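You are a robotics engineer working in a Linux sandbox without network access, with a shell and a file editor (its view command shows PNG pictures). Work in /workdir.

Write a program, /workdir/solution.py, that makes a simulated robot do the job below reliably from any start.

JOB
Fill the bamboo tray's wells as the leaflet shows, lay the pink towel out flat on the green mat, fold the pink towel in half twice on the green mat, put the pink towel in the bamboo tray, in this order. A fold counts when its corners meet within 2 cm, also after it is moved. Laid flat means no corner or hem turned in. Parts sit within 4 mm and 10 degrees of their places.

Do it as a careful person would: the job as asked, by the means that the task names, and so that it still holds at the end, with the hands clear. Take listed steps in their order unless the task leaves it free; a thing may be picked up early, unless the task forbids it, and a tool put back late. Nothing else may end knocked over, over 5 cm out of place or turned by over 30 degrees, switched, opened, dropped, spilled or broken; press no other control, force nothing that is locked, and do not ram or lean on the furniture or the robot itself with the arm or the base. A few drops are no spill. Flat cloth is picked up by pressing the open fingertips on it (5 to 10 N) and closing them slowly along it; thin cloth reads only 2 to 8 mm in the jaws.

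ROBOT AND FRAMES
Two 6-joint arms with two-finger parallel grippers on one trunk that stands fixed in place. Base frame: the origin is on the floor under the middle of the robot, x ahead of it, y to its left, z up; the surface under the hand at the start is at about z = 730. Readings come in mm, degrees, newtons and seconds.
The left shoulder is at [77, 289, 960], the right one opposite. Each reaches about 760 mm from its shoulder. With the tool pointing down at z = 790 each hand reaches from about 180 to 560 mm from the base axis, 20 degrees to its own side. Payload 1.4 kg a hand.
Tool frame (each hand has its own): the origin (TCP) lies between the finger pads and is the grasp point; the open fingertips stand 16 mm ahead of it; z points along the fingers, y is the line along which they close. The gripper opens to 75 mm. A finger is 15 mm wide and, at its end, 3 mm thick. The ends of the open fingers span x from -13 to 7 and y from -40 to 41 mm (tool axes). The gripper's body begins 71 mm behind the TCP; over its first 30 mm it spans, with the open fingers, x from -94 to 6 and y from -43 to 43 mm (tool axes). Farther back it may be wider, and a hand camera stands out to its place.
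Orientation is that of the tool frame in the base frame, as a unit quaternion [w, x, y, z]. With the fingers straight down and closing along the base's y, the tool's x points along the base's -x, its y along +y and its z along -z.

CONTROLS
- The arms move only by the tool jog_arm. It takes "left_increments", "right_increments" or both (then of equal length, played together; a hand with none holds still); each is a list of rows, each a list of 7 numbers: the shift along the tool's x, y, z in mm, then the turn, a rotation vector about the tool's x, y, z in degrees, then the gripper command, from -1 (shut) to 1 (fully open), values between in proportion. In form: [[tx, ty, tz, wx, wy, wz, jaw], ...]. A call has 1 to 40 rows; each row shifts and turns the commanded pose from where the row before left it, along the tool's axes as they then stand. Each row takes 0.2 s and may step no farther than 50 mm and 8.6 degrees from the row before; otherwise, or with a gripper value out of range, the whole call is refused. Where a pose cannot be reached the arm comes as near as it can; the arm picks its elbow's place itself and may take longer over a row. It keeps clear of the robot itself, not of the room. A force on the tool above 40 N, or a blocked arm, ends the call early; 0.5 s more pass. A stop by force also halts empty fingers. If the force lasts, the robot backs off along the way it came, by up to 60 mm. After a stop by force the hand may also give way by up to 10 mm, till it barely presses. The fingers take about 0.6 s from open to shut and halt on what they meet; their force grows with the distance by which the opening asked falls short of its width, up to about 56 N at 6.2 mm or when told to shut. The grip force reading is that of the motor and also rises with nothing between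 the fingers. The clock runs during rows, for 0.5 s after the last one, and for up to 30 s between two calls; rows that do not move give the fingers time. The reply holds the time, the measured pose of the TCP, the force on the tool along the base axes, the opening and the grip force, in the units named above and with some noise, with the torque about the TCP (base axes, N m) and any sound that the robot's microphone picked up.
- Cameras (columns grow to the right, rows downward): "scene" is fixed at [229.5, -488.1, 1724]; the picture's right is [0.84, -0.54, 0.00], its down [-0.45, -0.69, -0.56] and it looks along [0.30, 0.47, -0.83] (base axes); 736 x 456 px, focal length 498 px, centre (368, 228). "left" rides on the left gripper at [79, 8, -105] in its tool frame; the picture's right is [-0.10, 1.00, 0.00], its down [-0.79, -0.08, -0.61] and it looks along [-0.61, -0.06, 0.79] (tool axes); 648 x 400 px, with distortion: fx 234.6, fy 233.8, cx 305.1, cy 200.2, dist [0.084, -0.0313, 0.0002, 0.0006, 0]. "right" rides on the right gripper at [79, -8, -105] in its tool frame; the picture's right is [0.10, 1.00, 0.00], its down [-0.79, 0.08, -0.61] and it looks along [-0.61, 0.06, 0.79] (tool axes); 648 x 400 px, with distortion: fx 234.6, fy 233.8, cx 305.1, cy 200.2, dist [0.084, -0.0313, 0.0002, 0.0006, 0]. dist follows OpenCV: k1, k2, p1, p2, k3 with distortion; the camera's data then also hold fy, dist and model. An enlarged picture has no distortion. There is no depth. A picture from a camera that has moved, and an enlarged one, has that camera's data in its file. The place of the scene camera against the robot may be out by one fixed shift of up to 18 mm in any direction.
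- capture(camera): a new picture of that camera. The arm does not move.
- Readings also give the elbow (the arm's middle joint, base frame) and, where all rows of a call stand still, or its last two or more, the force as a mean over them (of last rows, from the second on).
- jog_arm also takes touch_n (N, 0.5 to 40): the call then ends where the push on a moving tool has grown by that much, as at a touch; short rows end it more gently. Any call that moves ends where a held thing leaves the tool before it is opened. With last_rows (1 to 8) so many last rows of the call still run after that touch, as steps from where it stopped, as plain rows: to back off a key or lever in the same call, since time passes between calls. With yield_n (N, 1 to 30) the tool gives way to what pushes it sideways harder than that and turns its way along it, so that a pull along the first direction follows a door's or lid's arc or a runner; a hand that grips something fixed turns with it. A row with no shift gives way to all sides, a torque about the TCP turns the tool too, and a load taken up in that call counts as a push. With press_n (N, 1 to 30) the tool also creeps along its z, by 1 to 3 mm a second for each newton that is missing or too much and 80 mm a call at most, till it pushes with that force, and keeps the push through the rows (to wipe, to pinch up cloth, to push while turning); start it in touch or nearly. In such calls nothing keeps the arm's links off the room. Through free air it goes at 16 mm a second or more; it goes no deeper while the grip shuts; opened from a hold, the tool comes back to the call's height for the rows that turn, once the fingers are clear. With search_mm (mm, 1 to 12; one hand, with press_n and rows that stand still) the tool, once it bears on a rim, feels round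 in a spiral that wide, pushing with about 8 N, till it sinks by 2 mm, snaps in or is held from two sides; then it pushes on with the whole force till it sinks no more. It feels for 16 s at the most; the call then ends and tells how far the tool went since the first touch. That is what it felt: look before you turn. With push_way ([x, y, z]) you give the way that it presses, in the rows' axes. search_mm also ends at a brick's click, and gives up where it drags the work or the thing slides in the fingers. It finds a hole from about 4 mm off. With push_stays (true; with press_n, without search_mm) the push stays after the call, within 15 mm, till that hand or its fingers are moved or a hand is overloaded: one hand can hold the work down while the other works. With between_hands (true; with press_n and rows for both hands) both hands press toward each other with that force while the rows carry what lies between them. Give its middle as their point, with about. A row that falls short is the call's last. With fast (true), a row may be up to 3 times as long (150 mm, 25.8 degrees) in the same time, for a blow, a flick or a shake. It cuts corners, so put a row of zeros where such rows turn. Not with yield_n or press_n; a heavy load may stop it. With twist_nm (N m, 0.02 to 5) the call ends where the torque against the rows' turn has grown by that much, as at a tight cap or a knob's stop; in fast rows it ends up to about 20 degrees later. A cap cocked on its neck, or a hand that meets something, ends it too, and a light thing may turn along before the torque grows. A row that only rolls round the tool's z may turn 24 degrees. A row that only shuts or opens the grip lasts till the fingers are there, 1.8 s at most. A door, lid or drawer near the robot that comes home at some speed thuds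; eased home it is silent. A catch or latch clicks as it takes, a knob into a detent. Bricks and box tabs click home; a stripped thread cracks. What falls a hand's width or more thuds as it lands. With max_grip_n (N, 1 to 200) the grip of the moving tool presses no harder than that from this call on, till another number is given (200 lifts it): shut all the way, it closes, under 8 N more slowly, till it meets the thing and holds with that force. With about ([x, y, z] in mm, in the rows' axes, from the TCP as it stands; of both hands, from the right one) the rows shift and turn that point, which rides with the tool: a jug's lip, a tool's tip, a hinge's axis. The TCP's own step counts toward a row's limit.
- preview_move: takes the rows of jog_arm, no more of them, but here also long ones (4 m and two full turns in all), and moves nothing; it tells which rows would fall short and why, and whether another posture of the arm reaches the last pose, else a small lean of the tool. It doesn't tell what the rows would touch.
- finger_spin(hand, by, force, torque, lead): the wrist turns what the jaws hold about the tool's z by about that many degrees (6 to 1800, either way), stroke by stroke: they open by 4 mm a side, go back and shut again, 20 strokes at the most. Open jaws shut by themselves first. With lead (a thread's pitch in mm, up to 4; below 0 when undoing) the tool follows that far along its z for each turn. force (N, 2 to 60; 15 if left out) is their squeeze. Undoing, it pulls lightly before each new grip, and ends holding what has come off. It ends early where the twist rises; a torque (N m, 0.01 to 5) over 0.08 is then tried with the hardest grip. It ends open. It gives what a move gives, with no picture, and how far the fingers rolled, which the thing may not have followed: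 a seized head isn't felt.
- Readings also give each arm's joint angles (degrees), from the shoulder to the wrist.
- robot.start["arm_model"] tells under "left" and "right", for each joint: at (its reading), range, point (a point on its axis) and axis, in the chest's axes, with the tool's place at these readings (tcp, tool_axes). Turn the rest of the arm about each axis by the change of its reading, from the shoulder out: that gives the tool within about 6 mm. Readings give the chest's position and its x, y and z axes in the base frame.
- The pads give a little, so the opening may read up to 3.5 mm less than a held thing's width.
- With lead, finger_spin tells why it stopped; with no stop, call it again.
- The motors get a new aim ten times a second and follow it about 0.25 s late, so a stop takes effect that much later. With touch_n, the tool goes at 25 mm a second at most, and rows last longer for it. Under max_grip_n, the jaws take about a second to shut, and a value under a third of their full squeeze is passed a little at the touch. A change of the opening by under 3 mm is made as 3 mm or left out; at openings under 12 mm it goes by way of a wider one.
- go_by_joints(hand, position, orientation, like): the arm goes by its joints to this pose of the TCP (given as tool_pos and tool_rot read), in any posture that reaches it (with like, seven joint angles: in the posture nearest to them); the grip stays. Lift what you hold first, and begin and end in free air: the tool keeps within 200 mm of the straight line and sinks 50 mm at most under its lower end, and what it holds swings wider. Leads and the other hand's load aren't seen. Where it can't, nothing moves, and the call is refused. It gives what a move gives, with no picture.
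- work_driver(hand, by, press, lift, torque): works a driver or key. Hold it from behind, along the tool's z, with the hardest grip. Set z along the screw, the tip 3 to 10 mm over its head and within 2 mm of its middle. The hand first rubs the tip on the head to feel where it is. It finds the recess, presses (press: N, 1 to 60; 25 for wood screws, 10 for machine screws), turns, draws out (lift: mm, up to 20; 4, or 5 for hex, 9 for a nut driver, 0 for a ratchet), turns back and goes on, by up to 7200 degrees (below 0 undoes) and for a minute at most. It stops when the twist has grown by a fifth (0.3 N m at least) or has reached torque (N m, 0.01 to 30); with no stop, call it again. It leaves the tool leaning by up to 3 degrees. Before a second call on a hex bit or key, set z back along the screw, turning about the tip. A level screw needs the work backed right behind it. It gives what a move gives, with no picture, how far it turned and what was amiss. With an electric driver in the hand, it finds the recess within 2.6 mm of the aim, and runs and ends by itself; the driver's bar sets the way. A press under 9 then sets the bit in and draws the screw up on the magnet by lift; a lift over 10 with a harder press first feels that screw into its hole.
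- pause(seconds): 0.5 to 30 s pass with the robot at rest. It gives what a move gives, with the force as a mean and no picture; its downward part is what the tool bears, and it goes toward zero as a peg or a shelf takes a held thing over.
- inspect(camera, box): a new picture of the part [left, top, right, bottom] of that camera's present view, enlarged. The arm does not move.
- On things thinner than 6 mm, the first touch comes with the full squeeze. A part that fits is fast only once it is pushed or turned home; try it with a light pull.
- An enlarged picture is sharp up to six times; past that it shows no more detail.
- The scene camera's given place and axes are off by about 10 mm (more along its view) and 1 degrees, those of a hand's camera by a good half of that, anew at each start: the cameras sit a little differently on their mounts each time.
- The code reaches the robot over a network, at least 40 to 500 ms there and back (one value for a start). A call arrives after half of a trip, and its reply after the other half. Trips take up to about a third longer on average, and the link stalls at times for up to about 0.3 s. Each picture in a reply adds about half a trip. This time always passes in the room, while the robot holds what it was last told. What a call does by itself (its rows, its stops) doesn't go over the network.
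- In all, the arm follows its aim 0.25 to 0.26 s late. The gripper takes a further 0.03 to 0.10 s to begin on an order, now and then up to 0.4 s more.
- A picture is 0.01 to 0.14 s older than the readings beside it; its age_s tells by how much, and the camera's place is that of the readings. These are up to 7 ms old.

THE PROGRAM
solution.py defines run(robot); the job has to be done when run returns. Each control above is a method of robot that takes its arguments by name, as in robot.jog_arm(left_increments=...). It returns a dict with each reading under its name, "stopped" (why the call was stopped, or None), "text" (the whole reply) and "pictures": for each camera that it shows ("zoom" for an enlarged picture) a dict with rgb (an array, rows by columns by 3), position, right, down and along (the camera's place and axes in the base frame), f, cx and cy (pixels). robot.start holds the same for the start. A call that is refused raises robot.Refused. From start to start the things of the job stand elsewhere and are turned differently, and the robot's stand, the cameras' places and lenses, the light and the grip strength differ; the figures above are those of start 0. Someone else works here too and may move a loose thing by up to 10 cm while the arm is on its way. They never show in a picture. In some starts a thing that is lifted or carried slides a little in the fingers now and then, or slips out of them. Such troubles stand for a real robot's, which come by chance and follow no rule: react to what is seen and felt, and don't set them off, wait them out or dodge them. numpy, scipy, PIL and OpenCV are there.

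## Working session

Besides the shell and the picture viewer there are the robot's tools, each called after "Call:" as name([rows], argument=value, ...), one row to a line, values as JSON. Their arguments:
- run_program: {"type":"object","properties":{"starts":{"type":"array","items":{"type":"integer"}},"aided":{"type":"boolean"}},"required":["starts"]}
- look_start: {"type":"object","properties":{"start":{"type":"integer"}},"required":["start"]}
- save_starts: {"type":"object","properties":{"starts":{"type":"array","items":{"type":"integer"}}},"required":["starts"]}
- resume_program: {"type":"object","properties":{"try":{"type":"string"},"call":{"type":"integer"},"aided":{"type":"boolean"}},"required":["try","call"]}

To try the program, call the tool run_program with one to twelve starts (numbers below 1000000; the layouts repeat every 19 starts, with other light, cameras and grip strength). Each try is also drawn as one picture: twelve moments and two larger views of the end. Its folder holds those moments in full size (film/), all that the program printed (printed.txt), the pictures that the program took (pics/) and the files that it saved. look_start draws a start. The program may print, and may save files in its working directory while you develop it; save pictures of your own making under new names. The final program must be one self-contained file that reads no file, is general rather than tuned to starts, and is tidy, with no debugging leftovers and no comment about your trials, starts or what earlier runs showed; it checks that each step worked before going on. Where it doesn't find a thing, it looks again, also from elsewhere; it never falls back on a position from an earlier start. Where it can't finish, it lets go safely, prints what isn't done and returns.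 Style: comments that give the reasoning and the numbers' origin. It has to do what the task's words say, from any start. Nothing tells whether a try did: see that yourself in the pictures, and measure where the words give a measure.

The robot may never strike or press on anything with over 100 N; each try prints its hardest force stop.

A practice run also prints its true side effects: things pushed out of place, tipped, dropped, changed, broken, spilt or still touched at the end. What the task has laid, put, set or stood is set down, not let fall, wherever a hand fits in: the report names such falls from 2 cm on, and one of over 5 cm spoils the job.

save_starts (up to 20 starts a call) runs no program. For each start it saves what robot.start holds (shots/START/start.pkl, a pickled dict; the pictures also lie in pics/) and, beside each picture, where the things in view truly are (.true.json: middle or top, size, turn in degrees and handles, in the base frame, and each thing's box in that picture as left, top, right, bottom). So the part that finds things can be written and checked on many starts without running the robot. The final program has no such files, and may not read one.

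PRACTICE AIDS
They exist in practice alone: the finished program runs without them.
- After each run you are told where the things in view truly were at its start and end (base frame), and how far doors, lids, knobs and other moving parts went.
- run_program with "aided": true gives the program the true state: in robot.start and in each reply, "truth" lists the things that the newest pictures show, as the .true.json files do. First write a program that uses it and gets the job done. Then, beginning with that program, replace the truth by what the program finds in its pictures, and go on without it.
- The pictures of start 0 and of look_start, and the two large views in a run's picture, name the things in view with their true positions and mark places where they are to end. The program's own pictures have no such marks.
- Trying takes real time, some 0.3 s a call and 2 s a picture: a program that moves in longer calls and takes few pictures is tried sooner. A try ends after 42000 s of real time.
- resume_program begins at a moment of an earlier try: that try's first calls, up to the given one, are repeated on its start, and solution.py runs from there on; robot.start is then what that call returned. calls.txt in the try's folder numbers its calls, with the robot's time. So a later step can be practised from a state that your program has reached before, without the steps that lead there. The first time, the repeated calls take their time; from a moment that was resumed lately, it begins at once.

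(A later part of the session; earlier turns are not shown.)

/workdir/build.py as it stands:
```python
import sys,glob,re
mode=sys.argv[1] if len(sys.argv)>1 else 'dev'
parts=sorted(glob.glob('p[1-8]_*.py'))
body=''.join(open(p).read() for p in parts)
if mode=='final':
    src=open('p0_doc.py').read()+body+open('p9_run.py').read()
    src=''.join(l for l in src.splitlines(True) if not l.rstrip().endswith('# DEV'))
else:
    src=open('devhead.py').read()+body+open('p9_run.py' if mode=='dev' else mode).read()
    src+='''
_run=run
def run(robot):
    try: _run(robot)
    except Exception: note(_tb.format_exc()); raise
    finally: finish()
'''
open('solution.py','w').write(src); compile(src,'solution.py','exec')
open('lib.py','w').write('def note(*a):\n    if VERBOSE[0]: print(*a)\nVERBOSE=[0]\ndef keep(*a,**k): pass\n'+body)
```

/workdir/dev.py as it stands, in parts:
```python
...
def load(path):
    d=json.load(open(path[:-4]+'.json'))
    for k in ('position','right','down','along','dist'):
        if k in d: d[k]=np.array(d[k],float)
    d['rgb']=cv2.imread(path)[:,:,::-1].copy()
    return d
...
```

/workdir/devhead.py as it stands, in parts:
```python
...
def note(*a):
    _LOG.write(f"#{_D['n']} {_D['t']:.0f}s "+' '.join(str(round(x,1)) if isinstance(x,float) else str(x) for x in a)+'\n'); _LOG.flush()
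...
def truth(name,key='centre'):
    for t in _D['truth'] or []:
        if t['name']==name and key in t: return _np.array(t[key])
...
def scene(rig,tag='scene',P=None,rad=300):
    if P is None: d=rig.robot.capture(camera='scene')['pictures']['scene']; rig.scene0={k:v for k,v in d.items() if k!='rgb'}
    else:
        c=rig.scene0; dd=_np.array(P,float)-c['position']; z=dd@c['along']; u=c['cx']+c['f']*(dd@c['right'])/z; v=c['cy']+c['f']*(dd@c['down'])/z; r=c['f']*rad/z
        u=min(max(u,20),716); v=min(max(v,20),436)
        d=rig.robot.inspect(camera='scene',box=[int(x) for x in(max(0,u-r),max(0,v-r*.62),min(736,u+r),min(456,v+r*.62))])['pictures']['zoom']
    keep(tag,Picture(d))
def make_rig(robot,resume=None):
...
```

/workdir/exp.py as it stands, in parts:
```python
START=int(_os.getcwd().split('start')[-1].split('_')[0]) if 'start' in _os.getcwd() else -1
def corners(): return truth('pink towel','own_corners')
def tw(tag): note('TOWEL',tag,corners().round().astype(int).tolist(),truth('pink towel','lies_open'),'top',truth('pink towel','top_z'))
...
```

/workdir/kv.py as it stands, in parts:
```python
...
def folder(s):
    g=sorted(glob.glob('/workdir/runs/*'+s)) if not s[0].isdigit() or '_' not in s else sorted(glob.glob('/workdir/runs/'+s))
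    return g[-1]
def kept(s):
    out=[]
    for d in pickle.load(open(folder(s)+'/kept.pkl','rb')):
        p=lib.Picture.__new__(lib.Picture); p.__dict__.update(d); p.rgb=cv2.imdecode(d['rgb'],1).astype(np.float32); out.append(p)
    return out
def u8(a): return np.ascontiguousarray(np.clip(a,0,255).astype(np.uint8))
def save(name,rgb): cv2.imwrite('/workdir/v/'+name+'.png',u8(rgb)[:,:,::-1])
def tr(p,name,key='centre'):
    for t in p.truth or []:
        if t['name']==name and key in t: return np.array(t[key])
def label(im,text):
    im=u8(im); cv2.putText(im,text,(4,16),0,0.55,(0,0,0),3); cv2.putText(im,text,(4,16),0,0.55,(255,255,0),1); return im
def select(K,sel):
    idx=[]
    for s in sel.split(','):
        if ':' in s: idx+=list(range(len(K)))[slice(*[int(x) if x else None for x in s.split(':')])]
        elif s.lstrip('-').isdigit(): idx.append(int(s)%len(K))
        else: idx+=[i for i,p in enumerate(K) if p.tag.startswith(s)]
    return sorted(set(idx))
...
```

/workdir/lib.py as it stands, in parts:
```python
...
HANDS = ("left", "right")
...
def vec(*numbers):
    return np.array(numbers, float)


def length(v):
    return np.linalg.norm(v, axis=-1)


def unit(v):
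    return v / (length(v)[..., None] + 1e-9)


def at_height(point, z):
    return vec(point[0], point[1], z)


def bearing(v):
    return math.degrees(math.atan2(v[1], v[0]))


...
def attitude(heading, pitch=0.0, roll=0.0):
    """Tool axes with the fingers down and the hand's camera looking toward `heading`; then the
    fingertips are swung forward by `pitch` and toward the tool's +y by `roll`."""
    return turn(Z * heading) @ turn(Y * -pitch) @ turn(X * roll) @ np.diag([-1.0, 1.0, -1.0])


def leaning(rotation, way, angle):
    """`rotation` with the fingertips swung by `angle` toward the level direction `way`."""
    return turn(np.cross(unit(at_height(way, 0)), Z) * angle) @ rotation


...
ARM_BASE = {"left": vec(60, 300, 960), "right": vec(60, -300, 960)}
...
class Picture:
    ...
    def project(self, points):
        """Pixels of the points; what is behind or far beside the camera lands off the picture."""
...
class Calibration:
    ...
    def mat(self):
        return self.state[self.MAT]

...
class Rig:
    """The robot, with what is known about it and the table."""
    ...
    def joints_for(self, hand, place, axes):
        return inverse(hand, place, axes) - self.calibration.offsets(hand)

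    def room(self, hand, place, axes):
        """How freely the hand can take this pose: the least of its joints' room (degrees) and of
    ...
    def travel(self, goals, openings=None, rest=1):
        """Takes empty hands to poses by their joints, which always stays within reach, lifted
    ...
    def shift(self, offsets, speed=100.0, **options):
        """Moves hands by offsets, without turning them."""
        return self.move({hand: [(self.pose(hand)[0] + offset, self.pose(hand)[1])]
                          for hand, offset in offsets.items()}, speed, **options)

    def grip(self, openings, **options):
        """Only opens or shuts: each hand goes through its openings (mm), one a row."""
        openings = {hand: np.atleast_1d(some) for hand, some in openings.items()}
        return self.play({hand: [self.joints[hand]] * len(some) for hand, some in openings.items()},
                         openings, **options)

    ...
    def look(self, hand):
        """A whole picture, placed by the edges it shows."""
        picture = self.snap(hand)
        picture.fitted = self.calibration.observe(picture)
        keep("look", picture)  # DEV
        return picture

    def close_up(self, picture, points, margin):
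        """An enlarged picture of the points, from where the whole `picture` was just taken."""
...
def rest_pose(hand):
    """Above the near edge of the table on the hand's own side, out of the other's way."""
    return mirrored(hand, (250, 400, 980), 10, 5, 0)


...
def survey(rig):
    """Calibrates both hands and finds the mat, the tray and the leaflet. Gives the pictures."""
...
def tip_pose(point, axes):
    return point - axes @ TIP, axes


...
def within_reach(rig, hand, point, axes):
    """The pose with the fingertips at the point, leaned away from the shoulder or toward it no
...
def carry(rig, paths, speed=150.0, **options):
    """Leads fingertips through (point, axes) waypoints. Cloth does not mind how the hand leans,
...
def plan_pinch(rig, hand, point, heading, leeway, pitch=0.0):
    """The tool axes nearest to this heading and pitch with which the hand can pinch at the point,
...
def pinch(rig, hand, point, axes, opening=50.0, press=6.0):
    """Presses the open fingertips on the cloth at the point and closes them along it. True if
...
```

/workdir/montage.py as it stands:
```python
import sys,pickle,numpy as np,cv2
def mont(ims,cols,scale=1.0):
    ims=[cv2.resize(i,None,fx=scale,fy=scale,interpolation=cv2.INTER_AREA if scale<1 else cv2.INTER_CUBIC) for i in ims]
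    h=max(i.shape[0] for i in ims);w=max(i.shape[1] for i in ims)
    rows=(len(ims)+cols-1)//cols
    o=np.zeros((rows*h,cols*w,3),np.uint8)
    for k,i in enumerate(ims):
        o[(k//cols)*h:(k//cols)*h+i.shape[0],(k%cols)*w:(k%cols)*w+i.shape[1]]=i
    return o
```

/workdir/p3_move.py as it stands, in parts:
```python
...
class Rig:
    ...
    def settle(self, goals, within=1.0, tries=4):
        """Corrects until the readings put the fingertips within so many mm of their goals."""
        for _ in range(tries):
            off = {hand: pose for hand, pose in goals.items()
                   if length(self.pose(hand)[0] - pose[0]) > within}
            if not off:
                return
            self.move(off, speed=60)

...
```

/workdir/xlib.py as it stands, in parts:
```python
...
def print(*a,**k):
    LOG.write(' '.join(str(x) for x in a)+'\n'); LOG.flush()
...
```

Call:
run_program(starts=[15,12,13], aided=true)

```text
start 15: the program ran to its end; ended at 49 s after 32 calls; force stops 0; side effects: mani towel is still touched; picture: runs/008_start15/film.png
truly, at the start (base frame, mm): base coat bottle middle [435.0, -405.0, 772.0], turned -90.0 degrees; colour coat bottle middle [370.0, -355.0, 772.0], turned -90.0 degrees; gloss coat bottle middle [305.0, -305.0, 772.0], turned -90.0 degrees; nail oil bottle middle [440.0, -305.0, 772.0], turned -90.0 degrees; sanding block middle [300.0, -403.0, 772.0], turned -90.0 degrees; pink towel middle [484.0, 207.0, 755.0], its own corners [[554.0, 289.0, 733.0], [438.0, 221.0, 733.0], [368.0, 155.0, 733.0], [628.0, 228.0, 733.0]], 26% lying open; green mat top [510.0, -35.0, 730.0], turned 90.0 degrees; bamboo tray top [373.0, -355.0, 735.0], turned -90.0 degrees; bamboo tray middle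 [400.0, -355.0, 743.0], turned -90.0 degrees; swatch stick middle [474.0, -568.0, 748.0], turned 89.0 degrees; swatch stick middle [508.0, -568.0, 748.0], turned 90.0 degrees
truly, at the end (base frame, mm): base coat bottle middle [435.0, -405.0, 772.0], turned -90.0 degrees; colour coat bottle middle [370.0, -355.0, 772.0], turned -90.0 degrees; gloss coat bottle middle [305.0, -305.0, 772.0], turned -90.0 degrees; nail oil bottle middle [440.0, -305.0, 772.0], turned -90.0 degrees; sanding block middle [300.0, -403.0, 772.0], turned -90.0 degrees; pink towel middle [387.0, 278.0, 751.0], its own corners [[382.0, 107.0, 733.0], [375.0, 291.0, 733.0], [307.0, 355.0, 737.0], [474.0, 186.0, 733.0]], 34% lying open; green mat top [510.0, -35.0, 730.0], turned 90.0 degrees; bamboo tray top [373.0, -355.0, 735.0], turned -90.0 degrees

start 12: the program ran to its end; ended at 50 s after 32 calls; force stops 0; side effects: mani towel is still touched; picture: runs/008_start12/film.png
truly, at the start (base frame, mm): base coat bottle middle [448.0, -383.0, 772.0], turned -88.0 degrees; colour coat bottle middle [381.0, -336.0, 772.0], turned -88.0 degrees; gloss coat bottle middle [314.0, -289.0, 772.0], turned -88.0 degrees; nail oil bottle middle [449.0, -283.0, 772.0], turned -88.0 degrees; sanding block middle [313.0, -387.0, 772.0], turned -88.0 degrees; pink towel middle [432.0, 149.0, 752.0], its own corners [[501.0, 236.0, 733.0], [386.0, 165.0, 733.0], [324.0, 108.0, 734.0], [585.0, 154.0, 733.0]], 28% lying open; green mat top [510.0, -35.0, 730.0], turned 90.0 degrees; bamboo tray top [385.0, -336.0, 735.0], turned -88.0 degrees; bamboo tray middle [411.0, -335.0, 743.0], turned -88.0 degrees; swatch stick middle [474.0, -568.0, 748.0], turned 89.0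 degrees; leaflet middle [742.0, -97.0, 863.0], turned -78.0 degrees; swatch stick middle [508.0, -568.0, 748.0], turned 90.0 degrees
truly, at the end (base frame, mm): base coat bottle middle [448.0, -383.0, 772.0], turned -88.0 degrees; colour coat bottle middle [381.0, -336.0, 772.0], turned -88.0 degrees; gloss coat bottle middle [314.0, -289.0, 772.0], turned -88.0 degrees; nail oil bottle middle [449.0, -283.0, 772.0], turned -88.0 degrees; sanding block middle [313.0, -387.0, 772.0], turned -88.0 degrees; pink towel middle [394.0, 346.0, 760.0], its own corners [[480.0, 299.0, 733.0], [316.0, 287.0, 738.0], [327.0, 283.0, 733.0], [463.0, 259.0, 738.0]], 21% lying open; green mat top [510.0, -35.0, 730.0], turned 90.0 degrees; bamboo tray top [385.0, -336.0, 735.0], turned -88.0 degrees

start 13: the program ran to its end; ended at 45 s after 32 calls; force stops 0; side effects: mani towel is still touched; picture: runs/008_start13/film.png
truly, at the start (base frame, mm): base coat bottle middle [385.0, -305.0, 772.0], turned -90.0 degrees; colour coat bottle middle [320.0, -255.0, 772.0], turned -90.0 degrees; gloss coat bottle middle [255.0, -205.0, 772.0], turned -90.0 degrees; nail oil bottle middle [390.0, -205.0, 772.0], turned -90.0 degrees; sanding block middle [250.0, -303.0, 772.0], turned -90.0 degrees; pink towel middle [364.0, 247.0, 754.0], its own corners [[390.0, 349.0, 733.0], [308.0, 241.0, 733.0], [270.0, 169.0, 733.0], [502.0, 301.0, 733.0]], 26% lying open; green mat top [460.0, 65.0, 730.0], turned 90.0 degrees; bamboo tray top [324.0, -255.0, 735.0], turned -90.0 degrees; bamboo tray middle [350.0, -255.0, 743.0], turned -90.0 degrees; leaflet middle [680.0, -93.0, 863.0], turned -82.0 degrees; swatch stick middle [424.0, -468.0,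 748.0], turned 89.0 degrees; swatch stick middle [458.0, -468.0, 748.0], turned 90.0 degrees; swatch stick middle [492.0, -468.0, 748.0], turned 91.0 degrees
truly, at the end (base frame, mm): base coat bottle middle [385.0, -305.0, 772.0], turned -90.0 degrees; colour coat bottle middle [320.0, -255.0, 772.0], turned -90.0 degrees; gloss coat bottle middle [255.0, -205.0, 772.0], turned -90.0 degrees; nail oil bottle middle [390.0, -205.0, 772.0], turned -90.0 degrees; sanding block middle [250.0, -303.0, 772.0], turned -90.0 degrees; pink towel middle [327.0, 187.0, 742.0], its own corners [[378.0, 109.0, 733.0], [248.0, 193.0, 762.0], [229.0, 380.0, 746.0], [276.0, 73.0, 740.0]], 45% lying open; green mat top [460.0, 65.0, 730.0], turned 90.0 degrees; bamboo tray top [324.0, -255.0, 735.0], turned -90.0 degrees; bamboo tray middle [350.0, -255.0, 743.0], turned -90.0 degrees
```

```bash
cd /workdir; for s in 15 12 13; do grep -v -e observe -e fits runs/008_start$s/log.txt | tail -n +5 | cut -c1-210; done
cat > mv.py <<'EOF'
"""multi-run montage: mv.py run1,run2 sel cols width"""
from kv import *
ims=[]
for r in sys.argv[1].split(','):
    K=kept(r); w=int(sys.argv[4])
    for i in select(K,sys.argv[2]):
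        p=K[i]; im=u8(p.rgb); s=w/im.shape[1]; im=cv2.resize(im,None,fx=s,fy=s,interpolation=cv2.INTER_AREA)
        C=tr(p,'pink towel','own_corners')
        if C is not None and len(sys.argv)>5:
            for k,q in enumerate(p.project(C)*s): cv2.putText(im,str(k),(int(q[0])-4,int(q[1])+4),0,.45,(255,255,255),1)
        ims.append(label(im,f'{r[-8:]} {i} {p.tag}'))
save('a',mont(ims,int(sys.argv[3])))
EOF
python mv.py 008_start15,008_start12,008_start13 8: 4 470 c
```

```text
#16 13s   jog 11  l [372.8, 260.1, 930.1] F[-2.5, 0.0, -0.6] w74.9 g0.0 r [372.3, -259.4, 930.7] F[-2.0, -0.6, 0.7] w74.9 g0.0 
#20 13s gauge [-4.9 -4.5  0. ]
#21 20s   jog 8  r [255.7, -398.2, 978.9] F[1.8, -0.4, 1.1] w74.9 g0.0 
#21 20s plan 0.0 [[-0.9 -0.5 -0.2]
 [-0.5  0.9 -0.1]
 [ 0.2  0.  -1. ]]
#22 22s   jog 9  l [382.1, 161.9, 834.8] F[-3.2, 1.7, 1.3] w49.9 g0.1 
#23 24s   jog 6  l [381.6, 161.0, 765.0] F[-1.2, -0.3, 2.5] w49.9 g0.0 
#24 26s   jog 9 {'touch_n': 4.0} l [381.9, 160.0, 752.7] F[1.9, 0.4, 2.9] w49.9 g0.1 ["stopped in row 6 (left hand): the force on the tool changed by as much as was asked; the commanded pose now lies on the row
#24 26s touch [-0.1 -2.6  9.2]
#25 34s   jog 5 {'press_n': 6.0, 'push_way': [-0.174, -0.0, 0.985]} l [383.5, 154.8, 750.6] F[-1.0, 0.9, 7.4] w6.6 g23.7 
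#25 34s pinched [ 1.5 -8.4  7.1] 6.6
#26 34s TOWEL pinched [[554, 289, 733], [439, 227, 733], [363, 137, 733], [628, 226, 733]] 0.25 top 790.0
#27 38s   jog 21  l [366.0, 66.7, 1131.6] F[-0.5, 0.7, -3.4] w4.3 g54.3 
#28 38s TOWEL hang [[416, 43, 844], [406, 131, 996], [377, 55, 1087], [462, 98, 907]] 0.11 top 1190.0
#29 44s   jog 25  l [317.6, 368.1, 770.6] F[-0.4, -0.9, 1.7] w3.9 g53.2 
#30 44s TOWEL kite [[382, 107, 733], [375, 291, 733], [307, 355, 737], [474, 186, 733]] 0.34 top 812.0
#31 49s   jog 19  r [269.2, 67.3, 962.1] F[-2.0, -4.1, -1.2] w74.9 g0.1 
#32 49s real time 184.4
#16 14s   jog 11  l [373.0, 260.0, 931.0] F[-2.9, 0.6, -1.5] w75.0 g0.2 r [372.4, -261.0, 929.4] F[-1.9, 1.2, -0.4] w75.0 g0.0 
#20 14s gauge [ 0.3 -6.4  0. ]
#21 21s   jog 8  r [253.0, -398.9, 978.2] F[1.4, -0.9, 1.0] w75.0 g0.0 
#21 21s plan 0.0 [[-0.9 -0.4 -0.2]
 [-0.4  0.9 -0.1]
 [ 0.2  0.  -1. ]]
#22 23s   jog 9  l [335.5, 116.9, 835.8] F[-2.2, 0.5, 1.1] w49.9 g0.0 
#23 25s   jog 6  l [336.5, 115.5, 766.7] F[-0.1, 1.1, 2.2] w49.9 g0.1 
#24 26s   jog 9 {'touch_n': 4.0} l [335.9, 115.0, 760.4] F[0.1, 0.2, 3.4] w49.9 g0.0 ["stopped in row 5 (left hand): the force on the tool changed by as much as was asked; the commanded pose now lies on the row
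#24 26s touch [-1.2 -1.7 15.7]
#25 34s   jog 5 {'press_n': 6.0, 'push_way': [-0.174, -0.0, 0.985]} l [338.2, 109.4, 758.0] F[0.3, -1.1, 8.5] w3.5 g59.7 
#25 34s pinched [ 1.2 -7.8 13.4] 3.5
#26 34s TOWEL pinched [[501, 236, 733], [386, 165, 733], [315, 115, 733], [585, 154, 733]] 0.28 top 791.0
#27 39s   jog 21  l [366.4, 68.5, 1126.7] F[2.0, -0.7, 2.4] w3.0 g60.5 
#28 39s TOWEL hang [[500, 135, 1030], [377, 81, 997], [393, 31, 1037], [496, 87, 1030]] 0.17 top 1205.0
#29 45s   jog 25  l [309.9, 368.7, 771.2] F[-0.2, 0.0, 1.5] w3.0 g59.5 
#30 45s TOWEL kite [[480, 299, 733], [316, 287, 738], [327, 283, 733], [463, 259, 738]] 0.21 top 823.0
#31 50s   jog 19  r [270.1, 60.6, 957.7] F[2.3, 1.7, 0.5] w75.0 g0.1 
#32 50s real time 184.8
#16 13s   jog 11  l [373.8, 260.3, 930.0] F[-2.4, 0.0, -1.5] w74.9 g0.1 r [373.0, -260.1, 929.7] F[-0.1, 1.1, 0.6] w74.9 g0.2 
#20 13s gauge [-0.3 -5.   0. ]
#21 20s   jog 8  r [253.0, -400.8, 977.8] F[1.5, 0.0, -0.5] w74.9 g0.0 
#21 20s plan 0.0 [[-0.7 -0.7 -0.1]
 [-0.7  0.7 -0.1]
 [ 0.2  0.  -1. ]]
#22 23s   jog 11  l [281.2, 180.7, 834.3] F[0.3, 0.6, 0.8] w49.9 g0.0 
#23 25s   jog 6  l [279.6, 180.3, 766.7] F[-1.0, 1.3, 1.2] w49.9 g0.0 
#24 26s   jog 9 {'touch_n': 4.0} l [280.5, 178.0, 756.1] F[2.6, -0.3, 1.8] w49.9 g0.2 ["stopped in row 6 (left hand): the force on the tool changed by as much as was asked; the commanded pose now lies on the ro
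#24 26s touch [-0.2 -3.  11.1]
#25 29s   jog 5 {'press_n': 6.0, 'push_way': [-0.174, -0.0, 0.985]} l [284.8, 172.8, 754.3] F[3.9, -0.6, 7.8] w3.8 g54.5 
#25 29s pinched [ 4.3 -8.8  9.4] 3.8
#26 29s TOWEL pinched [[390, 350, 733], [309, 241, 733], [265, 168, 732], [502, 300, 733]] 0.26 top 798.0
#27 34s   jog 22  l [321.4, 67.7, 1131.3] F[-1.4, 1.3, -2.4] w3.5 g55.1 
#28 34s TOWEL hang [[393, 131, 733], [302, 41, 891], [304, 69, 1096], [311, 116, 784]] 0.11 top 1131.0
#29 40s   jog 25  l [256.5, 374.0, 775.6] F[-1.4, -0.8, 2.3] w3.5 g55.0 
#30 40s TOWEL kite [[378, 109, 733], [248, 193, 762], [229, 380, 746], [276, 73, 740]] 0.45 top 767.0
#31 44s   jog 19  r [221.7, 62.9, 961.5] F[0.3, -0.3, -0.2] w74.9 g0.0 
#32 44s real time 135.3
```

View /workdir/v/a.png

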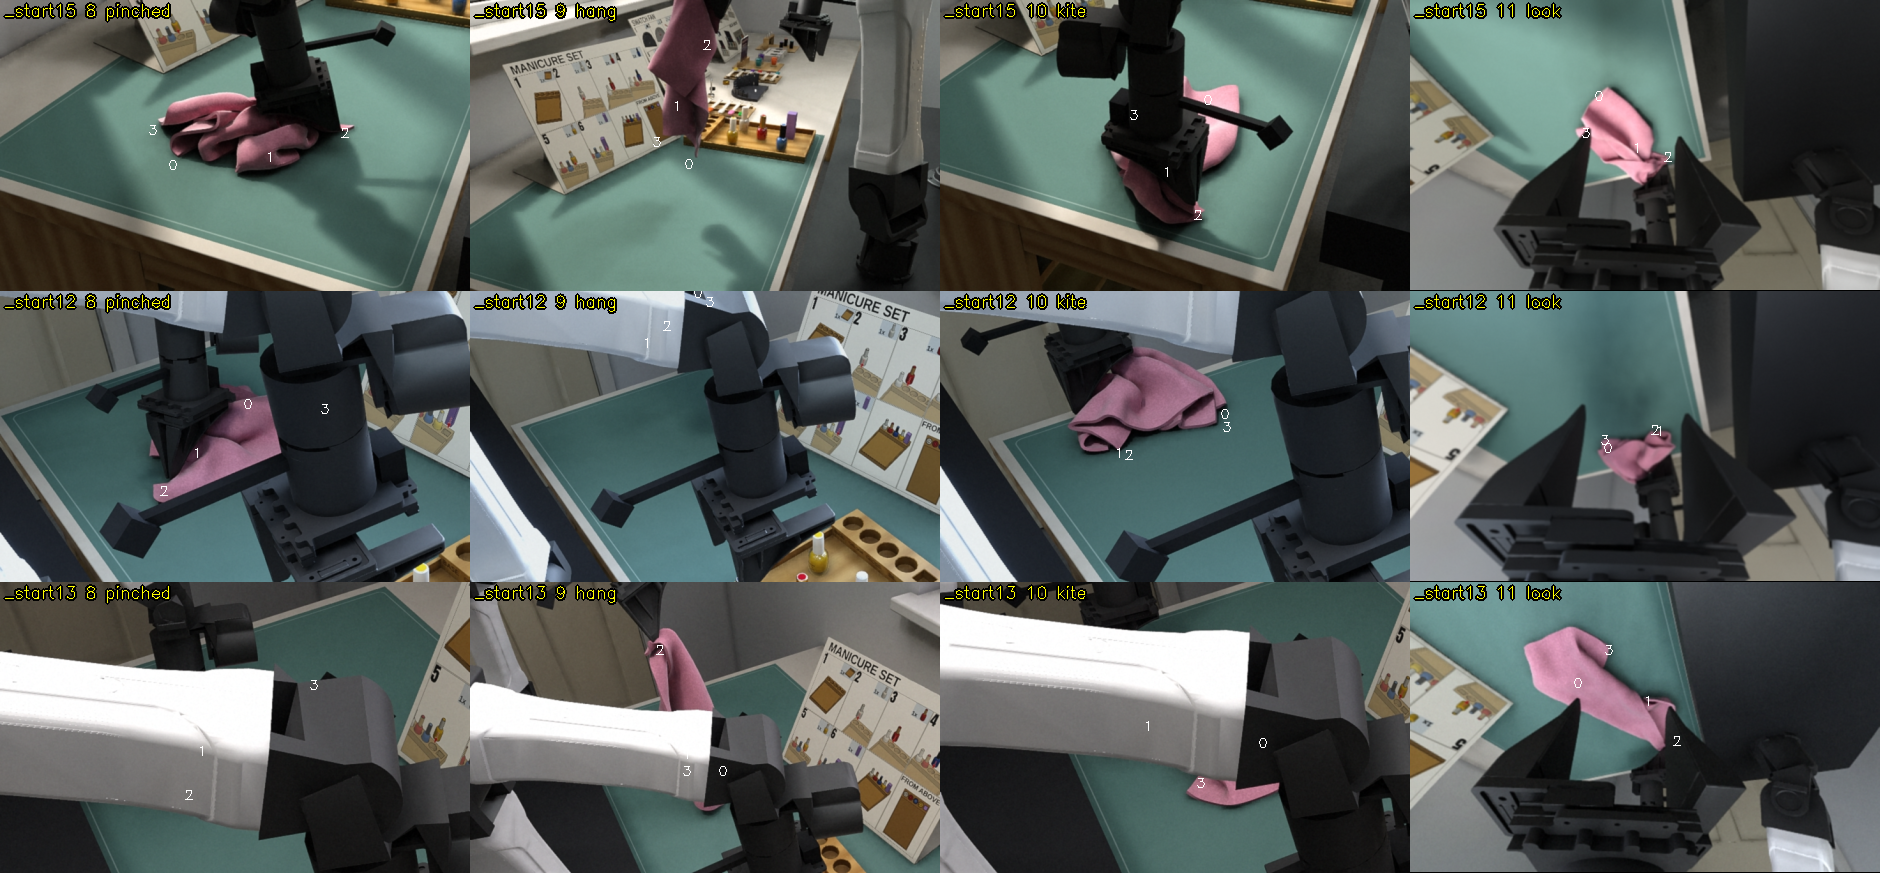

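```bash
cd /workdir; cat > exphead.py <<'EOF'
def corners(): return truth('pink towel','own_corners')
def tw(tag):
    C=corners(); note('TOWEL',tag,C.round().astype(int).tolist(),truth('pink towel','lies_open'),'top',truth('pink towel','top_z'),'sides',[int(length(C[i]-C[(i+1)%4])) for i in range(4)],[int(length(C[i]-C[i+2])) for i in range(2)])
def shot(rig,tag,P=None,rad=330):
    scene(rig,tag,corners().mean(0) if P is None else P,rad); tw(tag)
def gauge(rig): return at_height(rig.calibration.mat,0)-at_height(truth('green mat','top'),0)
EOF
sed -i "s|src=open('devhead.py').read()+body+open('p9_run.py' if mode=='dev' else mode).read()|src=open('devhead.py').read()+body+open('exphead.py').read()+open('p9_run.py' if mode=='dev' else mode).read()|" build.py
cat > exp.py <<'EOF'
def run(robot):
    rig=make_rig(robot,('008_start13',32)); c=rig.calibration
    p0=rig.look('right'); off=vec(0,-5,0)
    C=corners()+off; p=C[3]+vec(8,14,0)
    axes,cost=plan_pinch(rig,'right',p,45,40,30); note('plan',cost,axes)
    pinch(rig,'right',p,axes,40); shot(rig,'pinched'); rig.look('right')
    a=attitude(0,20)
    carry(rig,{'left':[(vec(300,350,830),a),(vec(400,290,1000),a)],'right':[(vec(300,70,830),a),(vec(400,10,1000),a)]},150,rest=3)
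    shot(rig,'hang',vec(400,150,880),400); rig.look('right')
    carry(rig,{'left':[(vec(470,290,1000),a),(vec(400,290,900),a),(vec(260,290,770),a),(vec(220,290,742),a)],'right':[(vec(470,10,1000),a),(vec(400,10,900),a),(vec(260,10,770),a),(vec(220,10,742),a)]},150,rest=1)
    shot(rig,'laid')
    rig.grip({'left':45,'right':45}); rig.shift({h:vec(-20,0,80) for h in HANDS})
    rig.travel({'left':within_reach(rig,'left',vec(260,200,980),attitude(-10,0)),'right':rest_pose('right')},{'left':75},rest=2)
    pic=rig.look('left'); rig.close_up(pic,corners(),15); shot(rig,'free')
EOF
python build.py exp.py; tail -3 runs/008_start13/calls.txt | cut -c1-200
```

```text
30 40.1 s inspect
31 44.5 s jog_arm
32 44.5 s capture
```

Call:
resume_program(try="008_start13", call=32, aided=true)

```text
start 13: the program crashed; ended at 48 s after 3 calls; force stops 0; side effects: mani towel is still touched; picture: runs/009_start13/film.png
truly, at the start (base frame, mm): base coat bottle middle [385.0, -305.0, 772.0], turned -90.0 degrees; colour coat bottle middle [320.0, -255.0, 772.0], turned -90.0 degrees; gloss coat bottle middle [255.0, -205.0, 772.0], turned -90.0 degrees; nail oil bottle middle [390.0, -205.0, 772.0], turned -90.0 degrees; sanding block middle [250.0, -303.0, 772.0], turned -90.0 degrees; pink towel middle [364.0, 247.0, 754.0], its own corners [[390.0, 349.0, 733.0], [308.0, 241.0, 733.0], [270.0, 169.0, 733.0], [502.0, 301.0, 733.0]], 26% lying open; green mat top [460.0, 65.0, 730.0], turned 90.0 degrees; bamboo tray top [324.0, -255.0, 735.0], turned -90.0 degrees; bamboo tray middle [350.0, -255.0, 743.0], turned -90.0 degrees; leaflet middle [680.0, -93.0, 863.0], turned -82.0 degrees; swatch stick middle [424.0, -468.0, 748.0], turned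 89.0 degrees; swatch stick middle [458.0, -468.0, 748.0], turned 90.0 degrees; swatch stick middle [492.0, -468.0, 748.0], turned 91.0 degrees
truly, at the end (base frame, mm): base coat bottle middle [385.0, -305.0, 772.0], turned -90.0 degrees; colour coat bottle middle [320.0, -255.0, 772.0], turned -90.0 degrees; gloss coat bottle middle [255.0, -205.0, 772.0], turned -90.0 degrees; nail oil bottle middle [390.0, -205.0, 772.0], turned -90.0 degrees; sanding block middle [250.0, -303.0, 772.0], turned -90.0 degrees; pink towel middle [327.0, 187.0, 742.0], its own corners [[378.0, 109.0, 733.0], [248.0, 194.0, 762.0], [229.0, 380.0, 745.0], [276.0, 75.0, 740.0]], 45% lying open; green mat top [460.0, 65.0, 730.0], turned 90.0 degrees; bamboo tray top [324.0, -255.0, 735.0], turned -90.0 degrees; bamboo tray middle [350.0, -255.0, 743.0], turned -90.0 degrees; leaflet middle [680.0, -93.0, 863.0], turned -82.0 degrees
Traceback (most recent call last):
  File "solution.py", line 1036, in run
    try: _run(robot)
         ~~~~^^^^^^^
  File "solution.py", line 1024, in run
    pinch(rig,'right',p,axes,40); shot(rig,'pinched'); rig.look('right')
    ~~~~~^^^^^^^^^^^^^^^^^^^^^^^
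  File "solution.py", line 1006, in pinch
    rig.settle({hand: above}, within=2.0, tries=1)
    ~~~~~~~~~~^^^^^^^^^^^^^^^^^^^^^^^^^^^^^^^^^^^^
  File "solution.py", line 807, in settle
    self.move(off, speed=60)
    ~~~~~~~~~^^^^^^^^^^^^^^^
  File "solution.py", line 754, in move
    legs = np.max([[max(length(b[0] - a[0]), 5 * length(turn_vector(a[1].T @ b[1])), 1e-3)
                                                                    ~~~~~~~^~~~~~
ValueError: matmul: Input operand 1 does not have enough dimensions (has 0, gufunc core with signature (n?,k),(k,m?)->(n?,m?) requires 1)
```

```bash
cd /workdir; sed -i 's/            off = {hand: pose for hand, pose in goals.items()/            off = {hand: [pose] for hand, pose in goals.items()/' p3_move.py
sed -i "s/    except Exception: note(_tb.format_exc()); raise/    except Exception as e: note(_tb.format_exc()); print('EXC',repr(e)[:200])/" build.py; python build.py exp.py
```

```text
(no output)
```

Call:
resume_program(try="008_start13", call=32, aided=true)

```text
start 13: the program ran to its end; ended at 58 s after 11 calls; force stops 0; side effects: mani towel is still touched; picture: runs/010_start13/film.png
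truly, at the start (base frame, mm): base coat bottle middle [385.0, -305.0, 772.0], turned -90.0 degrees; colour coat bottle middle [320.0, -255.0, 772.0], turned -90.0 degrees; gloss coat bottle middle [255.0, -205.0, 772.0], turned -90.0 degrees; nail oil bottle middle [390.0, -205.0, 772.0], turned -90.0 degrees; sanding block middle [250.0, -303.0, 772.0], turned -90.0 degrees; pink towel middle [364.0, 247.0, 754.0], its own corners [[390.0, 349.0, 733.0], [308.0, 241.0, 733.0], [270.0, 169.0, 733.0], [502.0, 301.0, 733.0]], 26% lying open; green mat top [460.0, 65.0, 730.0], turned 90.0 degrees; bamboo tray top [324.0, -255.0, 735.0], turned -90.0 degrees; bamboo tray middle [350.0, -255.0, 743.0], turned -90.0 degrees; leaflet middle [680.0, -93.0, 863.0], turned -82.0 degrees; swatch stick middle [424.0, -468.0, 748.0], turned 89.0 degrees; swatch stick middle [458.0, -468.0, 748.0], turned 90.0 degrees; swatch stick middle [492.0, -468.0, 748.0], turned 91.0 degrees
truly, at the end (base frame, mm): base coat bottle middle [385.0, -305.0, 772.0], turned -90.0 degrees; colour coat bottle middle [320.0, -255.0, 772.0], turned -90.0 degrees; gloss coat bottle middle [255.0, -205.0, 772.0], turned -90.0 degrees; nail oil bottle middle [390.0, -205.0, 772.0], turned -90.0 degrees; sanding block middle [250.0, -303.0, 772.0], turned -90.0 degrees; pink towel middle [408.0, 183.0, 866.0], its own corners [[323.0, 41.0, 737.0], [361.0, 316.0, 770.0], [374.0, 306.0, 975.0], [394.0, 19.0, 992.0]], 22% lying open; green mat top [460.0, 65.0, 730.0], turned 90.0 degrees; bamboo tray top [324.0, -255.0, 735.0], turned -90.0 degrees; leaflet middle [680.0, -93.0, 863.0], turned -82.0 degrees; bamboo tray middle [350.0, -255.0, 743.0], turned -90.0 degrees
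EXC Trouble("the towel's way is out of the right arm's reach")
```

```bash
cd /workdir; cat > lg <<'EOF'
#!/bin/bash
# lg run [pattern] : log without noise
f=$(ls -d /workdir/runs/*$1 | tail -1); grep -v -e ' observe ' -e ' fits ' $f/log.txt | grep -E "${2:-.}" | cut -c1-${3:-200}
EOF
chmod +x lg; ./lg 010_start13; python mv.py 010_start13 0: 3 620 c
```

```text
#33 0s plan 6.0 [[-0.5 -0.8  0.3]
 [-0.7  0.6  0.4]
 [-0.5  0.  -0.9]]
#34 46s   jog 5  r [277.3, 77.9, 830.9] F[1.1, 2.6, -1.1] w40.0 g0.1 
#35 48s   jog 5  r [279.7, 84.6, 765.4] F[0.1, 0.6, 1.8] w40.0 g0.1 
#36 49s   jog 1  r [279.5, 85.0, 765.0] F[0.9, 2.0, 0.1] w40.0 g0.0 
#37 50s   jog 8 {'touch_n': 4.0} r [280.6, 85.7, 756.3] F[-0.3, 0.3, 2.3] w40.0 g0.1 ["stopped in row 5 (right hand): the force on the tool changed by as much as was asked; the commanded pose now lies
#37 50s touch [ 2.9  2.7 11.8]
#38 52s   jog 5 {'press_n': 6.0, 'push_way': [0.5, -0.0, 0.866]} r [283.1, 88.7, 755.4] F[-1.6, -1.8, 8.7] w1.9 g55.4 
#38 52s pinched [ 5.5  6.  10.9] 1.9
#39 52s TOWEL pinched [[378, 109, 733], [248, 194, 762], [229, 379, 745], [293, 86, 740]] 0.44 top 767.0 sides [158, 186, 299, 88] [308, 119]
#41 58s   jog 23  l [391.7, 299.4, 1011.1] F[-2.3, 0.3, -2.2] w3.5 g54.6 r [391.1, 22.0, 1006.2] F[-3.4, -2.5, -1.6] w1.9 g54.7 
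#42 58s TOWEL hang [[322, 42, 737], [356, 342, 774], [375, 306, 975], [394, 19, 992]] 0.23 top 1010.0 sides [304, 205, 288, 265] [359, 391]
#43 58s Traceback (most recent call last):
  File "solution.py", line 1036, in run
    try: _run(robot)
         ~~~~^^^^^^^
  File "solution.py", line 1028, in run
    carry(rig,{'left':[(vec(470,290,1000),a),(vec(400,290,900),a),(vec(260,290,770),a),(vec(220,290,742),a)],'right':[(vec(470,10,1000),a),(vec(400,10,900),a),(vec(260,10,770),a),(vec(220,10,742),a)]}
    ~~~~~^^^^^^^^^^^^^^^^^^^^^^^^^^^^^^^^^^^^^^^^^^^^^^^^^^^^^^^^^^^^^^^^^^^^^^^^^^^^^^^^^^^^^^^^^^^^^^^^^^^^^^^^^^^^^^^^^^^^^^^^^^^^^^^^^^^^^^^^^^^^^^^^^^^^^^^^^^^^^^^^^^^^^^^^^^^^^^^^^^^^^^^^^^^^^^^
  File "solution.py", line 982, in carry
    raise Trouble(f"the towel's way is out of the {hand} arm's reach")
<run_path>.Trouble: the towel's way is out of the right arm's reach
#43 58s real time 64.4
```

View /workdir/v/a.png

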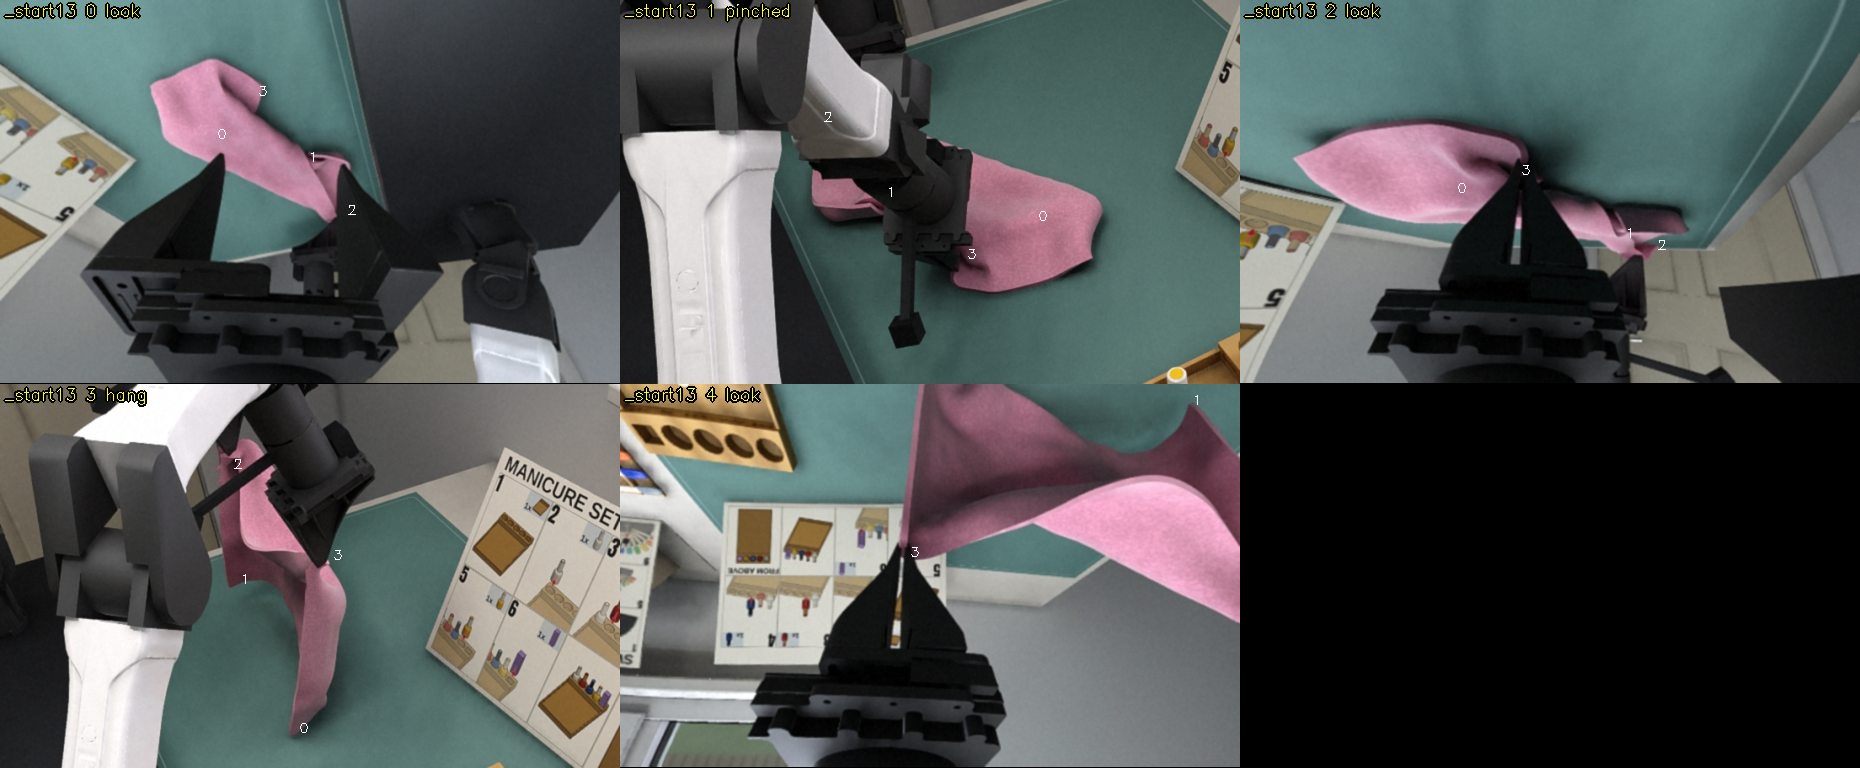

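```bash
cd /workdir; cat > t10.py <<'EOF'
from kv import *
from lib import *
np.set_printoptions(suppress=True,precision=0,linewidth=200)
def mkrig(run,n):
    st=pickle.load(open(folder(run)+'/states.pkl','rb'))[n]
    rig=Rig.__new__(Rig); rig.calibration=Calibration.__new__(Calibration); rig.calibration.__dict__.update(st.pop('cal')); rig.__dict__.update(st); return rig
if __name__=='__main__':
    rig=mkrig('010_start13',42); print(rig.leaflet)
    for p in (vec(470,10,1000),vec(400,10,900),vec(260,10,770),vec(220,10,742)):
        for a in range(-30,60,15):
            pose=tip_pose(p,leaning(attitude(0,20),p-ARM_BASE['right'],a)); print(p,a,rig.joints_for('right',*pose),round(rig.room('right',*pose)))
EOF
python t10.py
```

```text
[ 585. -115.    8.]
[ 470.   10. 1000.] -30 [ 40.  64.  14. 114.  11.  40.] -29
[ 470.   10. 1000.] -15 [ 40.  60.  14. 103.  12.  40.] -18
[ 470.   10. 1000.] 0 [40. 57. 14. 91. 12. 40.] -12
[ 470.   10. 1000.] 15 [40. 33. 58. 56. 13. 40.] 29
[ 470.   10. 1000.] 30 [40. 17. 89. 26. 13. 40.] 29
[ 470.   10. 1000.] 45 [ 40.   9. 110.  -2.  14.  40.] 28
[400.  10. 900.] -30 [ 45.  71.  14. 108.  13.  45.] -23
[400.  10. 900.] -15 [45. 59. 30. 89. 13. 46.] -4
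[400.  10. 900.] 0 [46. 35. 73. 55. 14. 46.] 20
[400.  10. 900.] 15 [46. 21. 98. 29. 14. 46.] 17
[400.  10. 900.] 30 [ 46.  12. 119.   3.  15.  46.] 15
[400.  10. 900.] 45 [ 46.   9. 136. -26.  16.  45.] 14
[260.  10. 770.] -30 [61. 57. 69. 71. 16. 61.] -1
[260.  10. 770.] -15 [61. 41. 94. 48. 16. 62.] -5
[260.  10. 770.] 0 [ 61.  29. 115.  24.  17.  62.] -8
[260.  10. 770.] 15 [ 62.  21. 133.  -1.  18.  62.] -10
[260.  10. 770.] 30 [ 63.  20. 149. -30.  19.  62.] -12
[260.  10. 770.] 45 [ 63.  31. 160. -68.  21.  62.] -13
[220.  10. 742.] -30 [67. 57. 77. 65. 17. 67.] -10
[220.  10. 742.] -15 [ 67.  42. 100.  42.  17.  68.] -12
[220.  10. 742.] 0 [ 67.  31. 120.  19.  18.  68.] -14
[220.  10. 742.] 15 [ 68.  24. 138.  -7.  19.  68.] -18
[220.  10. 742.] 30 [ 69.  25. 153. -38.  21.  68.] -20
[220.  10. 742.] 45 [ 70.  41. 163. -79.  22.  68.] -21
```

```bash
cd /workdir; cat > exp.py <<'EOF'
def run(robot):
    rig=make_rig(robot)
    survey(rig); c=rig.calibration
    off=gauge(rig)
    rig.travel({'right':rest_pose('right')})
    C=corners()+off; mid=C.mean(0); p=C[2]+unit(at_height(mid-C[2],0))*12
    axes,cost=plan_pinch(rig,'left',p,bearing(C[2]-mid)+180,40,40); note('plan',cost)
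    g=within_reach(rig,'left',at_height(mid-vec(60,30,0),900),attitude(20,0)); rig.travel({'left':g},rest=2); pic=rig.look('left'); rig.close_up(pic,C,25)
    pinch(rig,'left',p,axes,45); tw('pinched')
    x0=max(c.mat[0]-300,200)
    a=attitude(0,20)
    carry(rig,{'left':[(at_height(p,800),axes),(vec(x0+170,130,1000),a),(vec(x0+170,30,1200),a)]},170,rest=3)
    shot(rig,'hang',vec(x0+170,30,960),450)
    carry(rig,{'left':[(vec(x0+160,90,1130),a),(vec(x0+120,370,850),a),(vec(x0+110,480,765),a)]},170,rest=2)
    tw('kite')
    g=within_reach(rig,'right',vec(x0+60,90,950),attitude(50,10)); rig.travel({'right':g},rest=2); pic=rig.look('right'); rig.close_up(pic,corners(),25)
EOF
python build.py exp.py
```

```text
(no output)
```

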